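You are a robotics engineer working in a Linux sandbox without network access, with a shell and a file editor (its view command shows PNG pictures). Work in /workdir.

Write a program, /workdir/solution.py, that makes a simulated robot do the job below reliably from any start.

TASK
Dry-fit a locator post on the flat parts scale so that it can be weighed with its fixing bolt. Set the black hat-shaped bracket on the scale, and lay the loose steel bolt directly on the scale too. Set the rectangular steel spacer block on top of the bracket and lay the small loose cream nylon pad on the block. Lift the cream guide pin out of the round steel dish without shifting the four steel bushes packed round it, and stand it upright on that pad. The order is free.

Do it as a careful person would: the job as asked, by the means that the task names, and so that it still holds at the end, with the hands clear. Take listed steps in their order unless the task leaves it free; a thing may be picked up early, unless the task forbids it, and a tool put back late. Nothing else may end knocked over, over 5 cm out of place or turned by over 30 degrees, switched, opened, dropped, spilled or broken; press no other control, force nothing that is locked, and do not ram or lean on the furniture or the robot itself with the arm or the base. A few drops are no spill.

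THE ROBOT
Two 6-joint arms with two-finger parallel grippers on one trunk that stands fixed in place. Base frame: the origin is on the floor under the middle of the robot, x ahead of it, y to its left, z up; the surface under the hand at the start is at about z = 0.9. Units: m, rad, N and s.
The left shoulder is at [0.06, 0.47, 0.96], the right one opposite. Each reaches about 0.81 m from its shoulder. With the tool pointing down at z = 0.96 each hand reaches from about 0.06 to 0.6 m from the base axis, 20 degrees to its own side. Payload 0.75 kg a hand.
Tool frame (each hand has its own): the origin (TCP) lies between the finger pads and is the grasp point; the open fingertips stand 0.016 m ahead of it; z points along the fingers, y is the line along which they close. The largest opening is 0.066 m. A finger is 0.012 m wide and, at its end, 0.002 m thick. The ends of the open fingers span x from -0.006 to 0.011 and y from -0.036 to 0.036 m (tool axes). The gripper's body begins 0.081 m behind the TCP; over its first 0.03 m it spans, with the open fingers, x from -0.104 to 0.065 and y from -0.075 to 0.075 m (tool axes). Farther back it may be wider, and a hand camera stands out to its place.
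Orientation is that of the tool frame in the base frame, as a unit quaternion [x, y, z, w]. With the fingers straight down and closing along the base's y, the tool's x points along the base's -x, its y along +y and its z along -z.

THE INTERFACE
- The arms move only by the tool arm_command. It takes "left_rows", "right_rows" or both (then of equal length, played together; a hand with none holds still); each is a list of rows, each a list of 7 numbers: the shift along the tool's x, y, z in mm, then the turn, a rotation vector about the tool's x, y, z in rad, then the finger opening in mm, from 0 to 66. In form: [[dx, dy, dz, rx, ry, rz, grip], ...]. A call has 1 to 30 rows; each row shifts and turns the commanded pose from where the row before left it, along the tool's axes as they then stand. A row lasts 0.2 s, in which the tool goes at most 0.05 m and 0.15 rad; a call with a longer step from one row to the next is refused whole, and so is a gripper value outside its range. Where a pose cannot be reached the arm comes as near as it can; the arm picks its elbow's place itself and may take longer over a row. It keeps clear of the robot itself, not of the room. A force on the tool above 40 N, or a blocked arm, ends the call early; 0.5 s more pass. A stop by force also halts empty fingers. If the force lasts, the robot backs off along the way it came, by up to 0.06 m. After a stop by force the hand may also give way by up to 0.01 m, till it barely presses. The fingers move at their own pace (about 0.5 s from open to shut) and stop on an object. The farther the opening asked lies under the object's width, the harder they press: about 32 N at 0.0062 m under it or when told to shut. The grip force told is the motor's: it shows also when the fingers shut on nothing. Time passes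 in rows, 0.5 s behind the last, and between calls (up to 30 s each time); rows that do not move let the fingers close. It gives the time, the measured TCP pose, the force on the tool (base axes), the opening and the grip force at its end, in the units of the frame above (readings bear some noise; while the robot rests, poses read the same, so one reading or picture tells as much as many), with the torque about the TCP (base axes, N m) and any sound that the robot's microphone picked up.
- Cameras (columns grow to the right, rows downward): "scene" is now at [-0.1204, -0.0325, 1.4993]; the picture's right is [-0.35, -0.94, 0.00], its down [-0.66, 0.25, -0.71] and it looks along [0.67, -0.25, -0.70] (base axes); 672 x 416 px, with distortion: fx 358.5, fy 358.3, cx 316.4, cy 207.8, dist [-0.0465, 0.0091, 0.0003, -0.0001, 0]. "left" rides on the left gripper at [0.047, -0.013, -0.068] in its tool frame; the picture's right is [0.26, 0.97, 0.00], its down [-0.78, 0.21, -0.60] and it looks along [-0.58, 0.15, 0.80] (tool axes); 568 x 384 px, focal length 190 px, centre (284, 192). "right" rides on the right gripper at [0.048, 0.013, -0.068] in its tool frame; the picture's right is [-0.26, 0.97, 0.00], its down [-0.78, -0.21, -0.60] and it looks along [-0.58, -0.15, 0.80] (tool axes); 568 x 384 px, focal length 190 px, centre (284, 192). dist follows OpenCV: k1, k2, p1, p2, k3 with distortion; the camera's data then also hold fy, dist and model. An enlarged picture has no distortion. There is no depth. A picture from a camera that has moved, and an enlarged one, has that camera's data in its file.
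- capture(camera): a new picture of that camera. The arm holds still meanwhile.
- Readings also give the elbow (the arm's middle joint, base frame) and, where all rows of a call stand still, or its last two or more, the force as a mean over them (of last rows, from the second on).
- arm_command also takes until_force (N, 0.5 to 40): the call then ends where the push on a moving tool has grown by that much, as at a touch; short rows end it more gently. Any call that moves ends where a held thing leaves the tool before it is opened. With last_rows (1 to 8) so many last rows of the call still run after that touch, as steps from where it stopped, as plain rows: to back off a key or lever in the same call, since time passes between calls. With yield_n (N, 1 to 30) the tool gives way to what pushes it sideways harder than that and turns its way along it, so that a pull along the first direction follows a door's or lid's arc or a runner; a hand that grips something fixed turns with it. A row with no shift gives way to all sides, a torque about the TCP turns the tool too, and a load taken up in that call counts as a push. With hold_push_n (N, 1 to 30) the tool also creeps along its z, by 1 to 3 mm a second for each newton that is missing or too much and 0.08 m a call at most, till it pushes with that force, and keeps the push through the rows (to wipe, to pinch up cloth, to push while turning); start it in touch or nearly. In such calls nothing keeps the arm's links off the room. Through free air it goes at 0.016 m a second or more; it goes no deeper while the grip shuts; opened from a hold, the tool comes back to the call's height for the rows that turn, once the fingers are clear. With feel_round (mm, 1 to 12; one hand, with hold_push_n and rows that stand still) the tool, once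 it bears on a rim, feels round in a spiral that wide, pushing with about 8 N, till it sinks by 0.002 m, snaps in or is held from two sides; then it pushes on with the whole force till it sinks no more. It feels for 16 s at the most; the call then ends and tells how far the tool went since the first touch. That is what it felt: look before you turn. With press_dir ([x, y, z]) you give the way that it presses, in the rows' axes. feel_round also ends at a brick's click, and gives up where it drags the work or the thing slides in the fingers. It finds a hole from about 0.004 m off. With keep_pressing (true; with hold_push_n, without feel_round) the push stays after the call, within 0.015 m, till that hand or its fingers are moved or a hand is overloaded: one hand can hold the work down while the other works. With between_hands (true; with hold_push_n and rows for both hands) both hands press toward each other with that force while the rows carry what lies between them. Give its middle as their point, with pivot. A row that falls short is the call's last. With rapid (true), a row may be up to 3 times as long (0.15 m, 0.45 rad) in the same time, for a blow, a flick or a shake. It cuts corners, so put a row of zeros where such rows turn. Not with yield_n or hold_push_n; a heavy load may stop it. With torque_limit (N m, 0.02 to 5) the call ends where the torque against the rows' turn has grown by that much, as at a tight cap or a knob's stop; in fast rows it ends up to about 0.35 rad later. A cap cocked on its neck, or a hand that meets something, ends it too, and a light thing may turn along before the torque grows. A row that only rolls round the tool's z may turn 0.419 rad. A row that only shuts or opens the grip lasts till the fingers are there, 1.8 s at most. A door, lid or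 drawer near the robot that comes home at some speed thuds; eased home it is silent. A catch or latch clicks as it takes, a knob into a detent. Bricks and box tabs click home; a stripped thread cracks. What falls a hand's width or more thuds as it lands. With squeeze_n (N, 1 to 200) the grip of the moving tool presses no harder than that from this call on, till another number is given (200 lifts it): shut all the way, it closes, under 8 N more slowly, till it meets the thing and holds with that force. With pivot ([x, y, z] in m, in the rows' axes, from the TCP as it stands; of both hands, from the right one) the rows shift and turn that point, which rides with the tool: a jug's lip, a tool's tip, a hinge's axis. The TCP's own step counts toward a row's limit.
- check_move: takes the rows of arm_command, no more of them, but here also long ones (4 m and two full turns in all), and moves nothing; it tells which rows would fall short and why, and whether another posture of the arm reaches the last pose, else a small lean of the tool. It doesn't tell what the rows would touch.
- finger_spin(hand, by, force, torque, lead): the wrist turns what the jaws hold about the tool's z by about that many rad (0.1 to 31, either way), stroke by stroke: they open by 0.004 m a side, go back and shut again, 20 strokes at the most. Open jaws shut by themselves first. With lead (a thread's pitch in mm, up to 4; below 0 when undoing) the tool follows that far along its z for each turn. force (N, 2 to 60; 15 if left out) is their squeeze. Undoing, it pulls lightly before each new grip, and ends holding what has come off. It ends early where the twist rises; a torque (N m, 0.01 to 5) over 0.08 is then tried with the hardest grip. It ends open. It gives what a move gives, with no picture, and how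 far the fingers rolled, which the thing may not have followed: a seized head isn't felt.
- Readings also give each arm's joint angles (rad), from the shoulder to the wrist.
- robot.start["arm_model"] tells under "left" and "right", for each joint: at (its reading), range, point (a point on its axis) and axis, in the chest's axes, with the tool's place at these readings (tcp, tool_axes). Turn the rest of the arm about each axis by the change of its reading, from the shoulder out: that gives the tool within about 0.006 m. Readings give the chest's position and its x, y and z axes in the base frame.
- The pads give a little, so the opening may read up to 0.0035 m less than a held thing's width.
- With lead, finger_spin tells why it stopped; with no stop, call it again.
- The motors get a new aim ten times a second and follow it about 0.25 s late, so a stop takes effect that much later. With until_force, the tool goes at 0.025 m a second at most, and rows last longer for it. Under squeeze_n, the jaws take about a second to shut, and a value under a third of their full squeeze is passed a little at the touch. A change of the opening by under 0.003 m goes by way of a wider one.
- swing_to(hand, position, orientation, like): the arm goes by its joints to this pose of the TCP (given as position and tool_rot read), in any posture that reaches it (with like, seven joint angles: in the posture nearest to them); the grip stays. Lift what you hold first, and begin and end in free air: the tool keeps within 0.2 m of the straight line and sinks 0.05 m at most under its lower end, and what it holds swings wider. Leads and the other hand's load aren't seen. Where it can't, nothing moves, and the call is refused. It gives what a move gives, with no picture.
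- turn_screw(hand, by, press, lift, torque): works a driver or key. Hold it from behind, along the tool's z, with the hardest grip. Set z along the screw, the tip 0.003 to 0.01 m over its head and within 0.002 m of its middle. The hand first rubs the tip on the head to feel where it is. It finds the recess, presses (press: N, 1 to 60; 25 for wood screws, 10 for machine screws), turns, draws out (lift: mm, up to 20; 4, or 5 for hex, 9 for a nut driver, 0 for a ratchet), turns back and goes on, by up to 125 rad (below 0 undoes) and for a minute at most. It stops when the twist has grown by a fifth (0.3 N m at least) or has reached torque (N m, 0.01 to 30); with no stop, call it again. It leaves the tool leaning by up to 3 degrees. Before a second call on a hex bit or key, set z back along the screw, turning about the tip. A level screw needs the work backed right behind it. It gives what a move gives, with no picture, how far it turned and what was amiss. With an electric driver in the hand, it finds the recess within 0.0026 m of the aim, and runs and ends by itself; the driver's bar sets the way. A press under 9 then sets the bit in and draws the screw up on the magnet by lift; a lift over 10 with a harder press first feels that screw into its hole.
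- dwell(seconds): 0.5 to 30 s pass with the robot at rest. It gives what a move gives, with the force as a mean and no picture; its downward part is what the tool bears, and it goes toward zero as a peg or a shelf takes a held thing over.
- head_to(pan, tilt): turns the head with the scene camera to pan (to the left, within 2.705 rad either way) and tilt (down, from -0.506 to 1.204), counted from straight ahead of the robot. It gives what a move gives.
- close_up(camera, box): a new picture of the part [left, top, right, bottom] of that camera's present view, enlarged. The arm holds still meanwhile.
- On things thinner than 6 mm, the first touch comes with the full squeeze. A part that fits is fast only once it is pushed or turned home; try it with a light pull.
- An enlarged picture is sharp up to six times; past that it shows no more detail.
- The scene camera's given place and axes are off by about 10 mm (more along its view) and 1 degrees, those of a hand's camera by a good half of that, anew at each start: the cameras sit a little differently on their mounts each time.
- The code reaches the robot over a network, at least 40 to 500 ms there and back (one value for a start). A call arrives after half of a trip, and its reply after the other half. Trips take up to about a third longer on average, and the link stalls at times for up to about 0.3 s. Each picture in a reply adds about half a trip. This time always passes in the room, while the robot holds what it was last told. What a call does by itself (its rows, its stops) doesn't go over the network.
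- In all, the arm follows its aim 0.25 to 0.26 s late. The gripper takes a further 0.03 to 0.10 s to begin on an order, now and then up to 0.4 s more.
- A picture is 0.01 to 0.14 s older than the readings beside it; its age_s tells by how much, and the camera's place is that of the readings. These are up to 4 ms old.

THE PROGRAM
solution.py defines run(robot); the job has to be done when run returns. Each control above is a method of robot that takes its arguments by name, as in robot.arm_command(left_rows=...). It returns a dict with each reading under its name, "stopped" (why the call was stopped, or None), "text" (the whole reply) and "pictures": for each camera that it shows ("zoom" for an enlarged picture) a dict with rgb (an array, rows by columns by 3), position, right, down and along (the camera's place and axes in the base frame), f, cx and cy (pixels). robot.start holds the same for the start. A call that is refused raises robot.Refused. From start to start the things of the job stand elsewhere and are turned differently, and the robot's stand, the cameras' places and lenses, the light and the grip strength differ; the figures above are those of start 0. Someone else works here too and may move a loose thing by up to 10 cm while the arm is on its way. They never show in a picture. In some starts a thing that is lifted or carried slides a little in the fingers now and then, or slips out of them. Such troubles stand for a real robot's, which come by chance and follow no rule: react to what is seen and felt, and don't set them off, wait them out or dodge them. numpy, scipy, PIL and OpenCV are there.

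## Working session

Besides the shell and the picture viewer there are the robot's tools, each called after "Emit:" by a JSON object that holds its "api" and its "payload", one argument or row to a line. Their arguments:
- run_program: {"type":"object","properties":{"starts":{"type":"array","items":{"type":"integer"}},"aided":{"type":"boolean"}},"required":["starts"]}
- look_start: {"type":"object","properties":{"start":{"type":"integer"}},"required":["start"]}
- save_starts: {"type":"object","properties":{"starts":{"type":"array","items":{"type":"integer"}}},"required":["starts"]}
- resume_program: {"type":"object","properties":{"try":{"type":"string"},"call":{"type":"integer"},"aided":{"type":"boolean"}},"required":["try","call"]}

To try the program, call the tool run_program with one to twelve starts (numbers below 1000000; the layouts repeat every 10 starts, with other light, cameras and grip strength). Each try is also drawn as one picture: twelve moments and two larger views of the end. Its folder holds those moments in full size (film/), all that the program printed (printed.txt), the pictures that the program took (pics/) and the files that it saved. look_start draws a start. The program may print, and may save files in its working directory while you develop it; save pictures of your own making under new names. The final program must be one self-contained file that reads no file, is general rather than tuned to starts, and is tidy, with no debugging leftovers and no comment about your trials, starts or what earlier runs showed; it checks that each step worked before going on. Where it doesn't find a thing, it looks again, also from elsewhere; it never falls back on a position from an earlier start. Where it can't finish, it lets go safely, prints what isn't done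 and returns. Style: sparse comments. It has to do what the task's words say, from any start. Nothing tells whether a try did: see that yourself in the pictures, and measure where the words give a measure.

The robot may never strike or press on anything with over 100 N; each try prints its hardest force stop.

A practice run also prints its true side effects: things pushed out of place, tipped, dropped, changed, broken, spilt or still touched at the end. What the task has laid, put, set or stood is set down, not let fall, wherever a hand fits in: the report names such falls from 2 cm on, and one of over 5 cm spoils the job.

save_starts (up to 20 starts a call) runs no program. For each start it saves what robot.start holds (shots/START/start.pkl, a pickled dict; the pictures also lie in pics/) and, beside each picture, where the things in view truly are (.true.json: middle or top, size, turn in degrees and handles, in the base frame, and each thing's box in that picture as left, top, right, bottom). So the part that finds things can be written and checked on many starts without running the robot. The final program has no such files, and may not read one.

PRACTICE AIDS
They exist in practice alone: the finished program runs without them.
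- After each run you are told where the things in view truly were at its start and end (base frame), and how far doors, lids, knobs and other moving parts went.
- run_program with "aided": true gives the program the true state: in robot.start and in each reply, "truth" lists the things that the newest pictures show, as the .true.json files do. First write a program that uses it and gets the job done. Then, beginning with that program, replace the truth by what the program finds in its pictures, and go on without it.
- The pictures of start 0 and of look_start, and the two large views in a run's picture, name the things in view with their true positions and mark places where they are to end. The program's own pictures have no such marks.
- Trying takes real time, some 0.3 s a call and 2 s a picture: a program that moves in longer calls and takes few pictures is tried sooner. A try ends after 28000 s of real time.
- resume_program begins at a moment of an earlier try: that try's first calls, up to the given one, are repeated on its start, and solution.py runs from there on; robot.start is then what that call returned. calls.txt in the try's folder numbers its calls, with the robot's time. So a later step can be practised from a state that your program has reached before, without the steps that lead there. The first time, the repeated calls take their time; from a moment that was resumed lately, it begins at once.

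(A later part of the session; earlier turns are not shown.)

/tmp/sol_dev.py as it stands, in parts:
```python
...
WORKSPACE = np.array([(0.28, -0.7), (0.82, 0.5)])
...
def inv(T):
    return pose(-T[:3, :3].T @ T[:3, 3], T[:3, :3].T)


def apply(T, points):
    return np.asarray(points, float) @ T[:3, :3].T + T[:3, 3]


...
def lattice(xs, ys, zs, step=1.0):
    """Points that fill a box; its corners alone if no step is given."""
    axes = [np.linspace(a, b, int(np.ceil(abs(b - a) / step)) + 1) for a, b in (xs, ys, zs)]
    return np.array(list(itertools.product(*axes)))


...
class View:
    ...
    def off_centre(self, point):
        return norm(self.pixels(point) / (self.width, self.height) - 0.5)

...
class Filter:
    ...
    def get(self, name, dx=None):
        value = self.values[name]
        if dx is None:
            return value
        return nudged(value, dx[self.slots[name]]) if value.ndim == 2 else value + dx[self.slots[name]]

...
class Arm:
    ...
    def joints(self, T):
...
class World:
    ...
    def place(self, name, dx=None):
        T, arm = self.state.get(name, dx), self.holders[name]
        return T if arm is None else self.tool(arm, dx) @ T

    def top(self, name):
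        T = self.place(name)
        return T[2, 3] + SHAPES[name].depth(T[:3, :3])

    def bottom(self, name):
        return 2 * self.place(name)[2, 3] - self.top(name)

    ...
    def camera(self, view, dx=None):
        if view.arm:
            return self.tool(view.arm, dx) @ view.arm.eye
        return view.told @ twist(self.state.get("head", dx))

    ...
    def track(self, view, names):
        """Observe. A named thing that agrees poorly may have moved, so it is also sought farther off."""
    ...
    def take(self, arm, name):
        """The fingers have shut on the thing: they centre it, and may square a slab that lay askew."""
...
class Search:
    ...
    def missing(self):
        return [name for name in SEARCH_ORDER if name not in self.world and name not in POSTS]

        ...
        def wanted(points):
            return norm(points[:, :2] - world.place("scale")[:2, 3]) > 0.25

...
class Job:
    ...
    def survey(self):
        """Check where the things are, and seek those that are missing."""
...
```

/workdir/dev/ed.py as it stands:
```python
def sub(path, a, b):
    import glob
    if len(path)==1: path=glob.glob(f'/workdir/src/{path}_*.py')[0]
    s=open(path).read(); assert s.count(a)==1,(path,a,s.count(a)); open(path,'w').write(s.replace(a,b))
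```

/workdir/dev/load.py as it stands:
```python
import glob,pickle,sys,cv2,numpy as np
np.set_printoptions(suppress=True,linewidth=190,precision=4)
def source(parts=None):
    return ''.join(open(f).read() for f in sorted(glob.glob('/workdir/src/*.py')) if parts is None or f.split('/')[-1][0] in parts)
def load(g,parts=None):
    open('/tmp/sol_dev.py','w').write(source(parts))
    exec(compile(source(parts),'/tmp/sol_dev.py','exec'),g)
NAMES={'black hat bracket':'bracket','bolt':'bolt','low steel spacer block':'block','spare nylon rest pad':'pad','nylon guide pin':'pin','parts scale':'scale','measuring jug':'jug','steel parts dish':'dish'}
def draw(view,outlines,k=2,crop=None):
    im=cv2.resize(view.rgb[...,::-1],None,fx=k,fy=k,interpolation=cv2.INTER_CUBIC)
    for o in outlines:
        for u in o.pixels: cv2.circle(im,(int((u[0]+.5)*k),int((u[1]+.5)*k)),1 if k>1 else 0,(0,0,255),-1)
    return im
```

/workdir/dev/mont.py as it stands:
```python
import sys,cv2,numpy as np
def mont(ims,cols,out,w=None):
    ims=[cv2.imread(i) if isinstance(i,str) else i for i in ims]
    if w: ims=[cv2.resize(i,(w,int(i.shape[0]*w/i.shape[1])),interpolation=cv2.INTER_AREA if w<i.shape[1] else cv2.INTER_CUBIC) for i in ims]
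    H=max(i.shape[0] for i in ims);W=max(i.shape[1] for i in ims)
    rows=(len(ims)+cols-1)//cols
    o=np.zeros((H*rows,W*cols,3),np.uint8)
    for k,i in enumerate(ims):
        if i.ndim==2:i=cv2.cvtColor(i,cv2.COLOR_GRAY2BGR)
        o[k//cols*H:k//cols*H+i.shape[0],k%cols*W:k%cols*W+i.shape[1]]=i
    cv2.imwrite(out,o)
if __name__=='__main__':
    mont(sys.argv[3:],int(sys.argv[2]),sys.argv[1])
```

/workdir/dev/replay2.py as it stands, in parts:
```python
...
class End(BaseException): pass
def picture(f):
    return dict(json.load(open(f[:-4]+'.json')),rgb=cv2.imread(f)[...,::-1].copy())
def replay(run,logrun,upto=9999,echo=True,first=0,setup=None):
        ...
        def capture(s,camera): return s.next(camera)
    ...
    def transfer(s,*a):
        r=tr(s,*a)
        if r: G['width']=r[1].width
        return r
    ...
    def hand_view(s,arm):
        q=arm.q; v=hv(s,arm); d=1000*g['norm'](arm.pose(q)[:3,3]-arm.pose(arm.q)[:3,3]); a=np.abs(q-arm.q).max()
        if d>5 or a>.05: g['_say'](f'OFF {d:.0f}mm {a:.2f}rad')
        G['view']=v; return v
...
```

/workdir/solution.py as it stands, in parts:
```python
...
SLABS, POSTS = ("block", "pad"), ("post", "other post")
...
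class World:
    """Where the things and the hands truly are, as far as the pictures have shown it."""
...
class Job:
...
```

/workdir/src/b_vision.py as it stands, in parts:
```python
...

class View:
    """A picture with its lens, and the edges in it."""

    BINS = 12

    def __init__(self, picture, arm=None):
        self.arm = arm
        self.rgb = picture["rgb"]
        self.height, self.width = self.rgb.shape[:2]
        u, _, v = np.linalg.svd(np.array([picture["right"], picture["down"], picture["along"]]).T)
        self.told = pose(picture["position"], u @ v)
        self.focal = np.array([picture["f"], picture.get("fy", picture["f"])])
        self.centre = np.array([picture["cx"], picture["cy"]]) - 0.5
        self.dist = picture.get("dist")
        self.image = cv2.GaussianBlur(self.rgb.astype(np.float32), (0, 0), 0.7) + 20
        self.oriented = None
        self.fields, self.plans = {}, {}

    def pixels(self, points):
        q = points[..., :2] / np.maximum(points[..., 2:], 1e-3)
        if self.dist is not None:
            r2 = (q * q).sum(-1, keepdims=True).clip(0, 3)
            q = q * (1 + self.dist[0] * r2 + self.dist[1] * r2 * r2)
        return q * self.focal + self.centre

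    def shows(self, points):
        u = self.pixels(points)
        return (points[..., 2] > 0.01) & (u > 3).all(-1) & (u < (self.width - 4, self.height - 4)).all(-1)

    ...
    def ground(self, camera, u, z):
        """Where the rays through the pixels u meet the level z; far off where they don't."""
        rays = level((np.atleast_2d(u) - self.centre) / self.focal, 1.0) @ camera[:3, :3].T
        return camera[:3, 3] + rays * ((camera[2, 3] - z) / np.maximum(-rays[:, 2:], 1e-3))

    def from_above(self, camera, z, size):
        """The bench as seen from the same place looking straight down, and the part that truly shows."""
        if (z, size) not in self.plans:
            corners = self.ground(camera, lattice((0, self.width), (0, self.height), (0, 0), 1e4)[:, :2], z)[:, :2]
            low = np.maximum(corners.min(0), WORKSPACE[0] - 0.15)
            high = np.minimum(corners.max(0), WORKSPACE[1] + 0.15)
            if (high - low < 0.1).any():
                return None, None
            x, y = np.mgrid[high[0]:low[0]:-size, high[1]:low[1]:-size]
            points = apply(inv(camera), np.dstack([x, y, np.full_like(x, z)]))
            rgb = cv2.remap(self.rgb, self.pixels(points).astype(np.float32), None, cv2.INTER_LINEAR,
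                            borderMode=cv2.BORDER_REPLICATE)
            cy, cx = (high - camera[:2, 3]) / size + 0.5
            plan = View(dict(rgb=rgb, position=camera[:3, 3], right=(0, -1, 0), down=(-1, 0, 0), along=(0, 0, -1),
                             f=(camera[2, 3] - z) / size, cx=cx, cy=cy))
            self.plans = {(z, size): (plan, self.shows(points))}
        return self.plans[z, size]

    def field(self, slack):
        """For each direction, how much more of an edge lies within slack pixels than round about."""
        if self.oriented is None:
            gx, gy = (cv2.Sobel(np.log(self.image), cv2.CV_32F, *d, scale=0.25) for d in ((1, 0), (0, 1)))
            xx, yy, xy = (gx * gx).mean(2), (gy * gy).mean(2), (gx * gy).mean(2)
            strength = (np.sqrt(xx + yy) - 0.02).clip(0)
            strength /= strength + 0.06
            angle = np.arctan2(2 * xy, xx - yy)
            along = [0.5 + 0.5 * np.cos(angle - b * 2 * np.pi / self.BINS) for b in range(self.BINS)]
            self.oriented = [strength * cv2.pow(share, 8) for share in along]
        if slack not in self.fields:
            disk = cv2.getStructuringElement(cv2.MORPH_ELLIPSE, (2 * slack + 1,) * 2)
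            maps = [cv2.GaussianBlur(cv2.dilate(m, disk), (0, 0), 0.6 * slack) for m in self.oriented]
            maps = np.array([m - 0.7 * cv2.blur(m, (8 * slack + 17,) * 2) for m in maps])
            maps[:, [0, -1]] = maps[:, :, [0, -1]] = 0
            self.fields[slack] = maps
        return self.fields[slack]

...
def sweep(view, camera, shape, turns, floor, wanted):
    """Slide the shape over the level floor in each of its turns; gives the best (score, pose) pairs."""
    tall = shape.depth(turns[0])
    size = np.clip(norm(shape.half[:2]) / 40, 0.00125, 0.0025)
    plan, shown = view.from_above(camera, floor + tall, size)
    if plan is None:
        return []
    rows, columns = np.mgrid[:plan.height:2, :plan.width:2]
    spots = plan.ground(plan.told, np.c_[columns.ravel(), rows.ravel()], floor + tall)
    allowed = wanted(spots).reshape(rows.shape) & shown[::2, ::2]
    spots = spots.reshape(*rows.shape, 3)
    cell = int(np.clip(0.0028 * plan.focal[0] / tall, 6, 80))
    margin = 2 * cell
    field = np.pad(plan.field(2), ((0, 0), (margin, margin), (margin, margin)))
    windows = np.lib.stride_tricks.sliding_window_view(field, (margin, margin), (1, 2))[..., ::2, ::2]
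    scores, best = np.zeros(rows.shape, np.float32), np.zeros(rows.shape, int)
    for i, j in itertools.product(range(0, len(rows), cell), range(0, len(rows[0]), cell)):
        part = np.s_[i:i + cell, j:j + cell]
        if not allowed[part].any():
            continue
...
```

```bash
cd /workdir && python3 - <<'EOF'
import sys; sys.path.insert(0,'dev')
from ed import sub
s=open('src/b_vision.py').read()
a=s.index('    def from_above(self'); b=s.index('    def field(self')
sub('b',s[a:b],'''    def from_above(self, camera, z, size):
        """The level z as seen from the same place looking straight down, size metres to the pixel."""
        if (z, size) not in self.plans:
            corners = self.ground(camera, lattice((0, self.width), (0, self.height), (0, 0), 1e4)[:, :2], z)[:, :2]
            low = np.maximum(corners.min(0), WORKSPACE[0] - 0.15)
            high = np.minimum(corners.max(0), WORKSPACE[1] + 0.15)
            if (high - low < 0.1).any():
                return None
            axes = np.array([(0, -1, 0), (-1, 0, 0), (0, 0, -1)])
            f, (cy, cx) = (camera[2, 3] - z) / size, (high - camera[:2, 3]) / size
            rows, columns = np.ceil((high - low) / size).astype(int).tolist()
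            maps = cv2.initUndistortRectifyMap(lens(*self.focal, *self.centre), self.dist, axes @ camera[:3, :3],
                                               lens(f, f, cx, cy), (columns, rows), cv2.CV_32FC1)
            rgb = cv2.remap(self.rgb, *maps, cv2.INTER_LINEAR, borderMode=cv2.BORDER_REPLICATE)
            self.plans = {(z, size): View(dict(rgb=rgb, position=camera[:3, 3], right=axes[0], down=axes[1],
                                               along=axes[2], f=f, cx=cx + 0.5, cy=cy + 0.5))}
        return self.plans[z, size]

''')
sub('b','''        self.dist = picture.get("dist")
''','''        self.dist = np.array(picture.get("dist", np.zeros(5)))
''')
sub('b','''        if self.dist is not None:''','''        if self.dist.any():''')
sub('b','''class View:
''','''def lens(fx, fy, cx, cy):
    return np.array([(fx, 0, cx), (0, fy, cy), (0, 0, 1)])


class View:
''')
sub('b','''    plan, shown = view.from_above(camera, floor + tall, size)''','''    plan = view.from_above(camera, floor + tall, size)''')
sub('b','''    allowed = wanted(spots).reshape(rows.shape) & shown[::2, ::2]
    spots = spots.reshape(*rows.shape, 3)
''','''    allowed = view.shows(apply(inv(camera), spots))
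    allowed[allowed] = wanted(spots[allowed])
    spots, allowed = spots.reshape(*rows.shape, 3), allowed.reshape(rows.shape)
''')
EOF
export OMP_NUM_THREADS=1
python3 - <<'EOF'
import sys,glob,numpy as np; sys.path.insert(0,'dev')
import replay2 as RP
def lib(d):
    g={}; exec(''.join(open(f).read() for f in sorted(glob.glob(d+'/*.py'))),g); return g
A,B=lib('src_v2'),lib('src')
for f in ('006_zoom','020_right','005_scene'):
    p=RP.picture(f'runs/019_start71/pics/{f}.png'); a,b=A['View'](p),B['View'](p)
    pa,sh=a.from_above(a.told,.91,.00125); pb=b.from_above(b.told,.91,.00125)
    print(f,pa.rgb.shape,pb.rgb.shape,np.abs(pa.rgb.astype(int)-pb.rgb)[sh].max(),pa.centre-pb.centre,np.abs(pa.field(2)-pb.field(2)/100)[:,sh].mean(), type(p.get('dist')))
EOF
time python3 dev/mem.py runs/019_start71 runs/020_start71 60 2>&1 | tail -12; python3 -c "
import pickle; p=pickle.load(open('runs/020_start71/log.pkl','rb'))
print({k:{a:type(b).__name__ for a,b in v.items()} for k,v in p[0][2]['pictures'].items()}); print([ {a:type(b).__name__ for a,b in r['pictures']['zoom'].items()} for n,k,r in p if n=='close_up'][0])"
```

```text
006_zoom (635, 795, 3) (635, 795, 3) 0 [0. 0.] 0.0024425831684945797 <class 'NoneType'>
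020_right (606, 1200, 3) (606, 1200, 3) 0 [0. 0.] 0.0019388873070467364 <class 'NoneType'>
005_scene (672, 1200, 3) (672, 1200, 3) 18 [0. 0.] 0.00469419151668684 <class 'list'>
observe rss before 123 peak 148 after 148
from_above rss before 152 peak 161 after 153
field rss before 158 peak 181 after 181
sweep rss before 152 peak 181 after 181
field rss before 186 peak 200 after 200
sweep rss before 186 peak 200 after 200
from_above rss before 200 peak 205 after 200
field rss before 202 peak 223 after 223
sweep rss before 200 peak 223 after 223
field rss before 206 peak 230 after 212
sweep rss before 223 peak 230 after 212
end 196 230
{'scene': {'position': 'ndarray', 'right': 'ndarray', 'down': 'ndarray', 'along': 'ndarray', 'f': 'float', 'cx': 'float', 'cy': 'float', 'fy': 'float', 'dist': 'ndarray', 'model': 'str', 'age_s': 'float', 'rgb': 'ndarray'}, 'right': {'position': 'ndarray', 'right': 'ndarray', 'down': 'ndarray', 'along': 'ndarray', 'f': 'float', 'cx': 'float', 'cy': 'float', 'age_s': 'float', 'rgb': 'ndarray'}, 'left': {'position': 'ndarray', 'right': 'ndarray', 'down': 'ndarray', 'along': 'ndarray', 'f': 'float', 'cx': 'float', 'cy': 'float', 'age_s': 'float', 'rgb': 'ndarray'}}
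{'position': 'ndarray', 'right': 'ndarray', 'down': 'ndarray', 'along': 'ndarray', 'f': 'float', 'cx': 'float', 'cy': 'float', 'age_s': 'float', 'rgb': 'ndarray'}
real	0m34.920s
user	0m34.555s
sys	0m0.392s
```

```bash
cd /workdir; export OMP_NUM_THREADS=1
(python3 - <<'EOF' > /tmp/a.txt 2>&1
import sys; sys.path.insert(0,'dev'); sys.argv=['x']
import replay2 as RP, t20, numpy as np
RP.shutil.rmtree=lambda *a,**k:0; RP.os.makedirs=lambda *a,**k:0
def setup(g,job): t20.setup(g,job); g['_G']['draw']=False
g=RP.replay('runs/019_start71','runs/020_start71',186,first=176,setup=setup)
EOF
) &
python3 dev/replay2.py runs/019_start71 runs/020_start71 161 > /tmp/r71.txt 2>&1; wait; grep -c OFF /tmp/r71.txt; grep -A30 '^\[152\]' /tmp/r71.txt | sed -E 's/ (scale|dish|post|bracket|block|bolt) [01]\.[0-9]+//g' | cut -c1-150; echo; cut -c1-150 /tmp/a.txt
```

```text
6

[177] see head  scale 0.90 bracket 0.65 pad 0.15 block 1.00 bolt 0.93
[177] see head  scale 0.90 bracket 0.66 pad 0.61 block 0.70 bolt 0.89
[177] see head  scale 0.91 bracket 0.68 pad 0.61 bolt 0.89
[178] see head  scale 0.90 bracket 0.68 block 0.89 bolt 0.88
[179] see head  scale 0.90 bracket 0.70 block 0.90 bolt 0.82
[180] see head  scale 0.91 dish 0.95 bracket 1.00
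[183] see head  scale 0.83 dish 0.81 post 0.85 bracket 0.61 block 0.93 bolt 0.77
[183] see head  scale 0.84 dish 0.88 post 0.67 other post 0.80 bracket 0.66 block 0.92 bolt 0.78
[183] see head  scale 0.85 post 0.90
[183] see head  pin 0.12
[183] see head  pin 0.92
[184] see head  pin 0.94
[184] see head  pad 0.52
```

```bash
cd /workdir && grep -E "OFF|DIVERGED|TROUBLE|plan|peak|Error" /tmp/r71.txt | cut -c1-170; tail -4 /tmp/r71.txt | cut -c1-200
```

```text
[17] plan bracket right cost 0.3 (0.1) w 0.044 [ 468.4 -287.2  925.3] pitch 32 yaw -33 -> [467.7 -20.6 943.4] pitch 32 yaw -270
[23] OFF 5mm 0.01rad
[36] plan bracket right cost 0.2 (0.0) w 0.0428 [ 460.5 -281.9  961.6] pitch 31 yaw -33 -> [462.  -16.4 942.9] pitch 32 yaw -270
[52] plan bolt right cost 1.2 (0.8) w 0.0096 [ 390.6 -137.7  916.3] pitch 46 yaw -209 -> [532.1 -46.4 934.8] pitch 46 yaw -270
[52] plan bolt left cost 2.4 (0.3) w 0.0096 [ 375.5 -129.4  916.3] pitch 46 yaw -29 -> [531.9  10.9 934.8] pitch 46 yaw -90
[57] OFF 68mm 3.93rad
[60] OFF 32mm 4.10rad
[62] OFF 17mm 4.16rad
[66] OFF 18mm 4.02rad
[66] TROUBLE the bolt is not where it was
[66] plan bolt right cost 1.3 (0.0) w 0.0084 [ 373.8 -128.2  994.8] pitch 45 yaw -29 -> [ 450.  -174.7  916.2] pitch 46 yaw 90
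[70] OFF 167mm 0.89rad
[70] TROUBLE the bolt is not where it was
AttributeError: 'R' object has no attribute 'arm_command'
  File "/tmp/sol_dev.py", line 735, in call
    reply = getattr(self.robot, control)(**arguments)
            ~~~~~~~^^^^^^^^^^^^^^^^^^^^^
AttributeError: 'R' object has no attribute 'arm_command'
```

```bash
cd /workdir && cat > dev/t21.py <<'EOF'
"""019_start71: slid pin and swept pad, straight from the pictures"""
import sys; sys.path.insert(0,'/workdir/dev')
import replay2 as RP, t20, numpy as np, time
pic=lambda n:RP.picture(f'runs/019_start71/pics/{n}.png')
def setup(g,job):
    t20.setup(g,job); w=job.world; G=g['_G']; G['echo']=False; arm=w.arms[1]
    def view(n):
        G['log'].log=[0]*(int(n[:3])+1); w.robot.capture=lambda camera:dict(pictures={camera:pic(n)}); return w.hand_view(arm)
    if sys.argv[1]=='pin':
        w.holders['pin']=None; view('152_left'); arm.opening=.0348; w.take(arm,'pin')
        for n in ('156_left','159_left','161_left'):
            T=w.state.get('pin'); k=len(G['out']); t0=time.time(); a=w.track(view(n),['pin'])
            print(n,[l.split(' pin ')[1][:4] for l in G['out'][k:] if ' pin ' in l],a['pin'].round(2),'slid',1000*(w.state.get('pin')-T)[:3,3],'over pad',round(1000*(w.bottom('pin')-w.top('pad')),1),round(time.time()-t0),'s')
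    else:
        for a in w.arms: a.q=a.joints(g['pose'](g['PARKED'][a.side],g['tool_axes'](0,.2)))
        V=[g['View'](pic(f'{i}_zoom')) for i in range(177,185)]
        def head_view(point,spread):
            return min(V,key=lambda v:v.off_centre(g['apply'](g['inv'](w.camera(v)),point))+(0 if (v.focal[0]<900)==(spread>.4) else .35))
        w.head_view=head_view; c=job.search.confirm
        def confirm(name,v):
            a=c(name,v); T=w.place(name); print(name,round(a,2),1000*T[:3,3],np.degrees(np.arccos(abs(T[2,2]))).round()); return a
        job.search.confirm=confirm; t0=time.time(); job.survey(); print(round(time.time()-t0),'s',job.search.missing())
        G['echo']=True; print(job.planner.transfer('pad','block',0)[2])
    raise SystemExit
RP.replay('runs/019_start71','runs/020_start71',setup=setup)
EOF
export OMP_NUM_THREADS=1; python3 dev/t21.py pin > /tmp/a.txt 2>&1 & python3 dev/t21.py pad 2>&1 | cut -c1-200; wait; cut -c1-200 /tmp/a.txt
```

```text
pin 0.0 [516.6 194.  969. ] 0.0
pin 0.94 [ 350.9 -119.7  955. ] 0.0
pad 0.32 [352.  -70.4 907. ] 0.0
pad 0.0 [ 570.  -114.6  907. ] 0.0
pad 0.0 [ 550.  -114.6  907. ] 0.0
pad 0.0 [357.5 373.1 907. ] 0.0
pad nan [812.6 280.  907. ] 0.0
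pad 0.35 [763.6 371.7 907. ] 0.0
pad 0.78 [459.9 -66.7 929.4] 11.0
82 s []
[0] plan pad right cost 3.9 (3.9) w 0.06 [458.8 -73.8 936.3] pitch 46 yaw 81 -> [469.5 -18.3 971.7] pitch 35 yaw 88
[0] plan pad left cost 4.7 (4.4) w 0.06 [461.2 -59.  935.7] pitch 51 yaw -99 -> [460.9 -12.2 968.3] pitch 62 yaw -2
block
Traceback (most recent call last):
  File "/workdir/dev/t21.py", line 25, in <module>
    RP.replay('runs/019_start71','runs/020_start71',setup=setup)
    ~~~~~~~~~^^^^^^^^^^^^^^^^^^^^^^^^^^^^^^^^^^^^^^^^^^^^^^^^^^^
  File "/workdir/dev/replay2.py", line 43, in replay
    if setup: setup(g,job)
              ~~~~~^^^^^^^
  File "/workdir/dev/t21.py", line 13, in setup
    print(n,[l.split(' pin ')[1][:4] for l in G['out'][k:] if ' pin ' in l],a['pin'].round(2),'slid',1000*(w.state.get('pin')-T)[:3,3],'over pad',round(1000*(w.bottom('pin')-w.top('pad')),1),round(tim
                                                                            ^^^^^^^^^^^^^^
AttributeError: 'float' object has no attribute 'round'
```

```bash
cd /workdir && sed -i "s/a\['pin'\].round(2)/round(float(a['pin']),2)/; s/l.split(' pin ')\[1\]\[:4\]/l.split(' pin ')[1].split('][')[0]/" dev/t21.py && export OMP_NUM_THREADS=1 && python3 dev/t21.py pin 2>&1 | cut -c1-420;  python3 dev/mont.py view/m71b.png 2 /tmp/fit/{156,159}.jpg
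```

```text
156_left [] nan slid [-0.8 -0.   0.4] over pad -965.2 0 s
159_left [] nan slid [-0.2  0.   0.2] over pad -915.7 0 s
161_left [] nan slid [-0.1 -0.   0.1] over pad -916.1 0 s
```

```bash
cd /workdir && sed -i "s/w.holders\['pin'\]=None; view('152_left'); arm.opening=.0348; w.take(arm,'pin')/w.holders['pin']=arm; view('152_left'); arm.opening=.0348/" dev/t21.py && export OMP_NUM_THREADS=1 && python3 dev/t21.py pin 2>&1 | cut -c1-420
```

```text
156_left ['0.46 inhand[ 1.2 -0.6  2.3', '0.67 inhand[ 7.9 -0.9  9.9', '0.62 inhand[-0.1 -0.8  0.7', '0.84 inhand[ 2.7 -1.   3.3', '0.84 inhand[-5.  -1.  -5.9'] 0.84 slid [18.  -1.  21.8] over pad -43.4 8 s
159_left ['0.62 inhand[-0.5  0.1 -0.7', '0.85 inhand[2.8 0.1 2.3', '0.85 inhand[-4.9  0.1 -6.9', '0.85 inhand[-12.5   0.1 -16. ', '0.41 inhand[ 0. -0. -0.'] 0.85 slid [2.8 0.1 2.3] over pad 1.9 7 s
161_left ['0.85 inhand[ 0.6  0.1 -0.4'] 0.85 slid [ 0.6  0.1 -0.4] over pad 0.4 0 s
```

```bash
cd /workdir && cat dev/faults.py && cat > dev/resume71.py <<'EOF'


# ======== DEV: memory as it was in 019_start71 after call 143
_ji=Job.__init__
def _jinit(self,robot):
    _ji(self,robot)
    self.placed|={'bracket','bolt','block','pad'}
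    for n,p in dict(bracket=(.469,-.008,.929),bolt=(.536,-.029,.927),block=(.471,-.007,.948),pad=(.471,-.007,.963),pin=(.35,-.117,.955)).items(): self.world.lost_at[n].append(np.array(p))
Job.__init__=_jinit
SEARCH_ORDER=("scale","dish","pin",*POSTS,"bracket","block","bolt","pad")
_wi=World.__init__
def _winit(self,robot):
    pics={}
    for c in ('scene','left','right'): pics.update(robot.capture(camera=c)['pictures'])
    robot.start=dict(robot.start,pictures=pics); robot.log[0]=('start',{},robot.start)
    _wi(self,robot)
World.__init__=_winit
EOF
cat src/*.py dev/hooks.py dev/resume71.py > solution.py
```

```text
# ======== DEV FAULTS (aided runs only): chosen by layout
_BX={.371:0,.47:1,.453:2,.551:3,.545:4,.556:5,.485:6,.469:7,.5:8,.534:9}
_F={'n':collections.Counter()}
def _layout():
    if 'lay' not in _F:
        t=[t for t in _G['log'].start['truth'] if t['name']=='black hat bracket'][0]['centre']
        _F['lay']=_BX[min(_BX,key=lambda x:abs(x-t[0]))]
    return _F['lay']
def _once(k,n=1):
    _F['n'][k]+=1; return _F['n'][k]<=n
_find=Search.find
def _f_find(self,name,views,*a):
    if _layout()==0 and name in('bolt','pad','pin') and views[0].arm is None: return
    _find(self,name,views,*a)
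Search.find=_f_find
_trf=Planner.transfer
def _f_tr(self,name,support,doubt):
    if _layout()==2 and name in('block','pin') and _once('aside'+name): support=None
    return _trf(self,name,support,doubt)
Planner.transfer=_f_tr
_put=Job.put
_DROP={3:('pin',.45),4:('pin',.8),5:('pin',.12),7:('block',.9),8:('pad',.9),9:('pin',.0),6:('bracket',.8)}
def _f_put(self,name,support):
    w=self.world; arm=w.holders[name]
    if _layout()==2 and name=='bolt' and _once('letgo',2): raise Trouble('injected')
    n,share=_DROP.get(_layout(),(None,0))
    if name==n and _once('drop'):
        T=w.tool(arm); d=self.planner.seat(support)[:3,3]-w.place(name)[:3,3]
        z=max(.012,self.planner.seat(support)[2,3]+.016-w.bottom(name))
        self.glide(arm,shifted(T,z*UP),NEAR)
        if share: self.travel(arm,self.planner.raised(arm,shifted(T,share*d*(1,1,0)+z*UP),0))
        arm.fingers(arm.opening+.012); arm.fingers(.066); arm.grip=0.0; arm.aim=None
        raise Trouble('injected drop')
    return _put(self,name,support)
Job.put=_f_put
```

Emit:
{"api": "resume_program", "payload": {
  "try": "019_start71",
  "call": 143,
  "aided": true
}}

```text
start 71: the program ran to its end; ended at 1065 s after 191 calls; force stops 0; side effects: none; picture: runs/021_start71/film.png
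truly, at the start (base frame, m): black hat bracket middle [0.47, -0.282, 0.911], turned -33.0 degrees; parts scale pan top [0.487, 0.0, 0.918], turned 90.0 degrees; bolt middle [0.383, -0.127, 0.909], turned 150.0 degrees; low steel spacer block middle [0.366, -0.19, 0.908], turned -129.0 degrees; spare nylon rest pad middle [0.704, -0.167, 0.907], turned 166.0 degrees; nylon guide pin middle [0.515, 0.2, 0.969], turned 90.0 degrees; steel spacer bush middle [0.515, 0.238, 0.929], turned 90.0 degrees; steel spacer bush middle [0.515, 0.162, 0.929], turned 90.0 degrees; steel spacer bush middle [0.477, 0.2, 0.929], turned 90.0 degrees; steel spacer bush middle [0.553, 0.2, 0.929], turned 90.0 degrees; parts scale middle [0.505, 0.0, 0.909], turned 90.0 degrees; steel parts dish middle [0.515, 0.2, 0.921], turned 90.0 degrees; parts scale tare button middle [0.591, 0.055, 0.919], slid to -0.0 (shut 0.0, open 0.002); measuring jug middle [0.49, -0.53, 0.972], turned 120.0 degrees
truly, at the end (base frame, m): black hat bracket middle [0.47, -0.007, 0.929], turned 90.0 degrees; parts scale pan top [0.487, 0.0, 0.918], turned 90.0 degrees; bolt middle [0.536, -0.029, 0.927], turned -91.0 degrees; low steel spacer block middle [0.472, 0.001, 0.948], turned 0.0 degrees; spare nylon rest pad middle [0.475, 0.008, 0.963], turned -90.0 degrees; nylon guide pin middle [0.474, 0.002, 1.025], turned 121.0 degrees; steel spacer bush middle [0.515, 0.238, 0.929], turned 90.0 degrees; steel spacer bush middle [0.515, 0.162, 0.929], turned 90.0 degrees; steel spacer bush middle [0.477, 0.2, 0.929], turned 90.0 degrees; steel spacer bush middle [0.553, 0.2, 0.929], turned 90.0 degrees; measuring jug middle [0.49, -0.53, 0.972], turned 120.0 degrees; lid middle [0.51, -0.8, 1.16],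 turned 110.0 degrees
truly, parts that move: parts scale tare button slides from 0 (shut) to 2 (open) mm: -0 at the start, -0 to -0 on the way, -0 at the end
no grip brings the block to its place
no grip brings the block to its place
no grip brings the block to its place
the right arm stopped: stopped in row 9 (right hand): the held thing left the tool; the commanded pose is now the measured one
no grip brings the pad to its place
the pad has shifted
calls 192 real 1406 {'capture': 41, 'close_up': 464, 'arm_command': 354} ['[32] TROUBLE no grip brings the block to its place', '[45] TROUBLE no grip brings the block to its place', '[57] TROUBLE no grip brings the block to its place', '[85] TROUBLE the right arm stopped: stopped in row 9 (right hand): the held thing left the tool; the commanded pose is now the measured one', '[124] TROUBLE no grip brings the pad to its place', '[141] TROUBLE the pad has shifted']
```

```bash
cd /workdir; grep -v -E " drive | fingers " runs/021_start71/trace.txt | sed -E 's/ (scale|dish|other post|post) [01]\.[0-9]+//g; s/\| tool moved.*//' | grep -v -E "see head *$" | sed -n '1,62p' | cut -c1-170
```

```text
[10] see head  pin 0.11[162.8 311.5  14. ]
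[10] see head  pin 0.92[ 1.4 -5.4 -0. ]
[11] see head  pin 0.91[ 1.7 -5.5 -0. ]
[11] see head  bracket 0.35[ 265.6 -659.9  -18. ]
[11] see head  bracket 0.33[ 102.8 -103.9  -18. ]
[11] see head  bracket 0.39[ -36.5 -103.5  -18. ]
[12] see head  bracket 0.22[ -36.5 -103.5  -18. ]
[12] see head  bracket 0.34[338.2 297.6 -18. ]
[12] see head  bracket 0.33[350.7 345.2 -18. ]
[12] see head  bracket 0.33[ 102.8 -103.1  -18. ]
[12] see head  bracket 0.61[ 1.7 -6.4  0.1]
[13] see head  bracket 0.68[ 2.3 -6.4  0.1]
[13] see head  block 0.05[ 71.5 -98.8 -40. ]
[13] see head  block 0.49[322.8 300.9 -40. ]
[14] see head  block 0.27[322.8 300.9 -40. ]
[14] see head  block 0.37[344.6 306.8 -40. ]
[15] see head  block 0.31[344.6 306.8 -40. ]
[15] see head  block 0.40[335.8 277.7 -40. ]
[16] see head  block 0.38[335.8 277.7 -40. ]
[16] see head  block 0.80[ 25.7  -6.1 -21.9]
[17] see head  block 0.86[ 25.8  -5.3 -21.9]
[17] see head  bolt 0.61[ 259.9 -651.8  -18.5]
[18] see head  bolt 0.40[ 259.9 -651.8  -18.5]
[18] see head  bolt 0.35[ 259.  -651.6  -18.5]
[18] see head  bolt 0.58[ 186.1 -617.9  -18.5]
[19] see head  bolt 0.35[ 186.1 -617.9  -18.5]
[19] see head  bolt 0.45[ 189.7 -619.1  -18.5]
[20] see head  bolt 0.29[ 189.7 -619.1  -18.5]
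[20] see head  bolt 0.37[-215.7  -22.2  -18.5]
[21] see head  bolt 0.37[-215.7  -22.2  -18.5]
[21] see head  bolt 0.32[-218.5  -21.6  -18.5]
[21] see head  bolt 0.55[ 271.2 -655.5  -18.5]
[22] see head  bolt 0.44[ 272.2 -654.8  -18.5]
[22] see head  bolt 0.43[ 274.1 -653.7  -18.5]
[23] see head  bolt 0.32[ 274.1 -653.7  -18.5]
[23] see head  bolt 0.66[ 236.1 -639.1  -18.5]
[24] see head  bolt 0.56[ 236.1 -638.7  -18.5]
[24] see head  bolt 0.55[ 235.3 -638.2  -18.5]
[25] see head  bolt 0.42[ 234.  -638.2  -18.5]
[25] see head  bolt 0.60[264.4 305.6 -18.5]
[26] see head  bolt 0.38[264.4 305.6 -18.5]
[26] see head  bolt 0.32[264.  306.8 -18.5]
[26] see head  bolt 0.68[ 0.1 -4.8 -0.4]
[27] see head  bolt 0.70[-0.3 -4.6 -0.4]
[27] see head  bolt 0.56[ 1.2 -4.5 -0.4]
[28] see head  bolt 0.67[ 1.1 -4.  -0.4]
[28] see head  pad 0.53[-106.7  -10.9  -22. ]
[29] see head  pad 0.37[-106.7  -10.9  -22. ]
[29] see head  pad 0.07[ 91.5 -49.3 -22. ]
[29] see head  pad 0.32[  4.  165.7 -22. ]
[29] see head  pad 0.34[-106.   435.1  -22. ]
[29] see head  pad 0.49[348.6 345.1 -22. ]
[30] see head  pad 0.37[348.6 345.1 -22. ]
[30] see head  pad 0.53[-106.7  -10.4  -22. ]
[31] see head  pad 0.36[-106.7  -10.4  -22. ]
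[31] see head  pad 0.76[ 1.3 -4.5 -6.7]
[32] see head  pad 0.86[ 2.8 -4.6 -6. ]
[32] see head  pin 0.94[ 2.2 -5.8 -0. ] bracket 0.73[ 2.2 -5.7  0.1] block 0.93[ 25.8  -4.9 -21.9] bolt 0.71[-0.3 -4.8 -0.4] pad 0.84[ 3.4 -4.8 -6.5]
[32] see head  pin 0.92[ 2.3 -5.8 -0. ] bracket 0.72[ 2.3 -5.7  0.1] block 0.88[ 25.9  -4.8 -21.9] bolt 0.67[-0.1 -4.8 -0.4] pad 0.82[ 3.7 -4.8 -6.6]
[32] see head  pin 0.93[ 2.3 -5.4 -0. ] pad 0.98[ 3.8 -4.4 -6.8]
[32] TROUBLE no grip brings the block to its place
[33] see head  pin 0.91[ 2.5 -4.8 -0.1] bracket 0.79[ 2.4 -4.6  0.1] pad 0.89[ 4.3 -3.7 -7. ]
```

```bash
cd /workdir && grep -v -E " drive | fingers " runs/021_start71/trace.txt | sed -E 's/ (scale|dish|other post|post|bolt) [01]\.[0-9]+(\[[^]]*\])?//g; s/\| tool moved.*//; s/ +/ /g' | grep -v -E "see head *$" | awk -F'[][]' '$2>=64' | grep -v -E "see head (pad|block) 0\.[0-4][0-9]\[[^]]*\]$" | cut -c1-165 | head -90
```

```text
[65] see head pin 0.92[ 2.7 -5.4 -0.4] bracket 0.66[ 2.7 -5.2 -0.1] pad 0.83[ 4.4 -4.3 -7.1]
[65] see head pin 0.94[ 2.7 -5.4 -0.4] bracket 0.69[ 2.7 -5.2 -0.1] pad 0.79[ 4.4 -4.3 -7.1]
[65] see head pin 0.92[ 2.7 -5.4 -0.4] pad 0.98[ 4.4 -4.3 -7.1]
[67] see head block 0.93[ 25.5 -4.1 -21.5]
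[68] see head block 0.86[ 25.5 -4.5 -21.5]
[68] see head block 0.80[ 25.2 -5.1 -21.5]
[69] see head block 0.86[ 25.4 -4. -21.5]
[69] see head block 0.94[ 0.9 -4.3 0.1]
[70] see head block 0.87[ 0.9 -4. 0.1]
[70] plan block right cost 0.7 (0.7) w 0.03 [464.1 -10.9 956.5] pitch 51 yaw -1 -> [471.5 -20.9 956.5] pitch 51 yaw 90
[70] plan block left cost 1.3 (1.3) w 0.04 [472. -3.8 957.3] pitch 46 yaw -91 -> [471.6 -5.9 957.3] pitch 46 yaw -90
[72] eye True [97.5 98.2] [-2.8 5.9 21.8 -4.3 -3.4 4.1]
[72] see right pin 0.79[-3.2 -1.5 -0.1] bracket 0.49[-3.1 -1.4 -0.1] pad 0.55[-1.5 -0.5 -6.9] block 0.81[-4.5 -0.2 -0. ] 
[74] see right bracket 0.60[-3.2 -1.7 -0.1] pad 0.46[-1.6 -0.8 -6.9] block 0.82[-4.6 -0.6 -0.1] 
[77] see right bracket 0.89[-4.7 -0.4 -0.2] pad 0.50[-3.9 0.6 -6.4] block 0.80[-6.5 0.6 0.1] 
[79] see right bracket 0.87[-4.7 -0.4 -0.2] pad 0.46[-4.4 0.6 -6.1] block 0.83[-6.8 0.3 0.2] 
[81] see right bracket 0.89[-4.9 -0.5 -0.2] pad 0.39[-4.6 0.5 -6. ] block 0.77[-7.1 0.2 0.3] 
[84] see right bracket 0.95[-5.4 -1. -0.2] pad 0.35[-4.1 0.9 -6.1] block 0.82[-6.3 -1.4 1.3] inhand[-0.5 0.1 -0. ][ 1.1 -1.7 -0.9] 
[84] plan block right cost 0.0 (0.0) w 0.0296 [456.3 -8.3 989.7] pitch 50 yaw -1 -> [464.8 -15.3 954.6] pitch 49 yaw 90
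[85] TROUBLE the right arm stopped: stopped in row 9 (right hand): the held thing left the tool; the commanded pose is now the measured one
[90] see head pin 0.91[-5.1 0.2 -0.1] bracket 0.32[-5.2 -1.3 -0.2] pad 0.90[-3.9 0.7 -6.1]
[91] see head pin 0.93[-4.9 -0.1 -0.1] bracket 0.43[-4.9 -1.8 -0.2] pad 0.88[-3.7 0.1 -6.1]
[92] see head pin 0.86[-5.1 -0. -0.1] bracket 0.46[-5.1 -1.6 -0.2] pad 0.87[-3.9 0.4 -6.1]
[93] see head pin 0.80[-5. -0.1 -0.1] bracket 0.82[-5.1 -0.3 -0.2] pad 0.87[-4. 0.3 -6.1]
[94] see head bracket 1.00[-5. -0.5 -0.2]
[97] see head pin 0.92[-5.1 0. -0.1] bracket 0.72[-5.2 -0.2 -0.2] pad 0.79[-4.1 0.5 -6.1]
[97] see head pin 0.91[-5.1 0. -0.1] bracket 0.75[-5.3 -0.2 -0.2] pad 0.78[-4.1 0.5 -6.1]
[97] see head pin 0.93[-5.1 0. -0.1] pad 0.96[-4.1 0.5 -6.1]
[99] see head block 0.51[355.4 280. -40. ]
[100] see head block 0.91[-5.1 -0.5 -0. ]
[101] see head block 0.83[-5.2 -0.3 -0. ]
[102] plan block right cost 0.3 (0.3) w 0.04 [461.5 -11.5 957.2] pitch 46 yaw 88 -> [464.6 -14.3 957.2] pitch 46 yaw 90
[102] plan block left cost 1.0 (1.0) w 0.04 [462. 2.9 957.2] pitch 46 yaw -92 -> [464.7 0.1 957.2] pitch 46 yaw -90
[106] see right bracket 0.92[-6. 1. -0.1] block 0.93[-5.3 1.1 0. ] 
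[108] see right bracket 0.89[-5.8 0.9 -0.1] pad 0.50[-4.4 1.6 -6.2] block 0.93[-5.3 0.5 0.4] 
[110] see right bracket 0.84[-5.9 0.9 -0.1] pad 0.27[-4.4 1.5 -6.2] block 0.84[-5.4 -0.1 0.5] 
[113] see right bracket 0.93[-5.9 0.7 -0.2] block 0.78[-4.7 -2.3 1.3] inhand[ 1.1 -0.7 -2.5][0. 0.3 0. ] 
[113] plan block right cost 0.0 (0.0) w 0.0396 [461.5 -11. 995.6] pitch 46 yaw 89 -> [463.3 -10.1 956.3] pitch 46 yaw 89
[115] see right bracket 0.97[-6.1 1.3 -0.3] block 0.81[-4.9 -2.5 1.3] inhand[ 0.1 -0. -0.1][0.1 0.2 0. ] 
[117] see right bracket 0.90[-6.1 1.2 -0.3] pad 0.57[-4.5 1.3 -6.3] block 0.82[-5.1 -2.3 0.9] inhand[-0. -0. -0.][ 0.1 -0.2 0.1] 
[121] see right bracket 0.90[-6.1 1.4 -0.4] pad 0.56[-4.6 1.5 -6.3] block 0.88[-5.2 -0.1 0.2] inhand[-1.1 0.2 1.9][-0.4 -0.5 -0.2] 
[124] see right bracket 1.00[-6. 1.2 -0.4] block 0.85[-5.6 0.1 0. ] 
[124] TROUBLE no grip brings the pad to its place
[127] see head pin 0.94[-5.6 0.9 -0.2] bracket 0.51[-5.9 0.7 -0.3]
[128] see head bracket 0.70[-5.8 0.6 -0.3] block 0.83[-6. -0.2 -0. ]
[129] see head pin 0.88[-5.7 1. -0.2] bracket 0.71[-6. 0.7 -0.3] block 0.83[-6.1 -0. -0. ]
[130] see head bracket 0.97[-5.9 0.7 -0.3]
[133] see head pin 0.95[-5.8 1.1 -0.2] bracket 0.64[-6.1 0.8 -0.3] block 0.85[-6.2 0.1 -0. ]
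[133] see head pin 0.93[-5.9 1.1 -0.2] bracket 0.66[-6.1 0.9 -0.3] block 0.85[-6.3 0.1 -0. ]
[133] see head pin 0.94[-5.8 1. -0.3]
[135] see head pad 0.56[188.3 442.5 -22. ]
[136] see head pad 0.83[-10.2 1. -4.8]
[137] see head pad 0.74[-5.7 0.9 -9.8]
[137] see head pad 0.67[-15.2 1.9 3.7]
[138] see head pad 0.81[-11.1 1.8 0.1]
[138] plan pad right cost 8.2 (7.2) w 0.046 [439.2 -61. 938.7] pitch 12 yaw 18 -> [ 443.4 -164.7 918.9] pitch -4 yaw 56
[141] see right bracket 0.71[-5.5 0.8 -0.2] block 0.88[-5.6 0. -0. ] pad 0.51[-10.6 1.3 0.4] 
[141] see right bracket 0.70[-5.5 0.7 -0.2] block 0.86[-5.6 -0.1 -0. ] pad 0.81[-5.2 1.8 -2.7] 
[141] see right bracket 0.70[-5.4 0.7 -0.2] block 0.88[-5.5 -0. -0. ] pad 0.91[-5.1 1.1 -0.8] 
[141] TROUBLE the pad has shifted
[141] plan pad right cost 4.1 (4.0) w 0.06 [455. -68.6 934.5] pitch 51 yaw 82 -> [466.5 -5.2 970.9] pitch 38 yaw -270
[141] plan pad left cost 5.3 (5.0) w 0.06 [457. -53.2 934.5] pitch 51 yaw -98 -> [457.5 1. 967.4] pitch 64 yaw 0
[144] see right bracket 0.98[-5.6 0.1 -0.3] block 0.83[-5.8 -0.6 0.1] pad 0.90[-5. 0.4 -0.9] 
[146] see right bracket 0.92[-5.5 0.1 -0.2] block 0.67[-5.8 -0.7 0.1] pad 0.82[-5.3 0.3 -0.2] 
[149] see right bracket 0.62[-5.6 0.2 -0.2] block 0.65[-5.8 -0.6 0.1] pad 0.91[-5.5 0.1 0.4] 
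[153] see right bracket 0.87[-5.7 0. -0.2] pad 0.83[-5.2 0.2 0.5] inhand[ 0.1 -0. -1.1][0.7 0. 0. ] 
[153] plan pad right cost 0.1 (0.0) w 0.0588 [453.8 -69.5 975.9] pitch 49 yaw 82 -> [466.3 -6.3 970. ] pitch 38 yaw -269
[155] see right bracket 1.00[-5.6 0.4 -0.2] block 0.82[-5.5 -0.7 0. ] pad 0.78[-4.9 -2.5 1.7] inhand[ 4.3 -0.1 1.3][-0.2 -0.2 0. ] 
[157] see right bracket 0.95[-5.7 0.2 -0.3] block 0.86[-5.6 -0.8 0.1] pad 0.74[-5.4 -3.1 1.3] inhand[ 0.2 -0.1 -0.3][0. 0.2 0. ] 
[161] see right bracket 0.92[-5.8 0.3 -0.3] block 0.85[-5.5 -0.7 0.1] pad 0.92[-5.3 0.2 -0.3] inhand[-1.1 0.2 3. ][-0.2 -0. -0.1] 
[164] see right block 0.85[-5.4 -0.8 0.1] pad 0.97[-5.1 -0.4 0.2] 
[164] plan pin right cost 0.1 (0.1) w 0.036 [ 342.8 -116.6 973.3] pitch 40 yaw 15 -> [ 465.7 -0.7 1043.8] pitch 40 yaw 60
[164] plan pin left cost 0.1 (0.1) w 0.036 [ 344.6 -112.2 973.3] pitch 40 yaw -60 -> [ 465.7 6. 1043.8] pitch 40 yaw -60
[167] see right pin 0.92[-5.2 -0.1 -0.2] bracket 0.70[-6.1 -0. -0.3] block 0.73[-5.9 -1. 0. ] pad 0.82[-5.5 -0.7 0.2] 
[169] see right pin 0.92[-5. 0. -0.] bracket 0.65[-6.2 0.1 -0.3] block 0.75[-6. -0.9 0. ] pad 0.72[-5.6 -0.6 0.3] 
[171] see right pin 0.94[-5. -0. 0.1] bracket 0.77[-6.3 0.2 -0.3] block 0.74[-6. -0.8 0. ] pad 0.83[-5.7 -0.5 0.3] 
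[175] see right pin 0.92[-5.2 -0.3 0. ] inhand[-0.2 -0.6 -0.6][0. 0.2 0.1] bracket 0.68[-6.3 0.2 -0.3] 
[175] plan pin right cost 0.0 (0.0) w 0.034 [ 342.6 -116.6 1013.2] pitch 40 yaw 15 -> [ 464.9 0.1 1043.4] pitch 40 yaw 60
[177] see right pin 0.96[-5.8 -0.3 -0.3] inhand[ 0.3 0.1 -0.1][-0. -0.1 0. ] 
[179] see right pin 0.95[-5.6 -0.4 0. ] inhand[0. 0. 0.][ 0.1 -0.1 0. ] pad 0.93[-6. -0.4 0.3] 
[181] see right pin 0.93[-6.7 0.5 0.3] inhand[-0. -0. 0.][ 0. -0. -0.] pad 0.98[-6.3 -0.3 0.2] 
[183] see right pin 0.89[-6.9 -0.3 0.5] inhand[ 0.1 -0. 0. ][-0. -0.3 -0. ] pad 0.89[-6.5 -0.2 0.3] 
[186] see right pin 0.95[-6.5 0.8 0.3] pad 0.80[-6.4 -0.2 0.3] 
[189] see head pin 0.94[-7.1 0.5 0.2] bracket 0.97[-6.6 0.5 -0.3] pad 0.97[-6.5 0.3 0.1]
[190] see head pin 0.97[-7.1 0.6 0.2] bracket 0.90[-6.6 0.6 -0.3] block 0.95[-6.4 -0.2 -0. ] pad 0.95[-6.5 0.4 0.1]
[191] see head pin 1.00[-7. 0.5 0.2] bracket 1.00[-6.6 0.5 -0.3] pad 0.98[-6.4 0.3 0.1]
```

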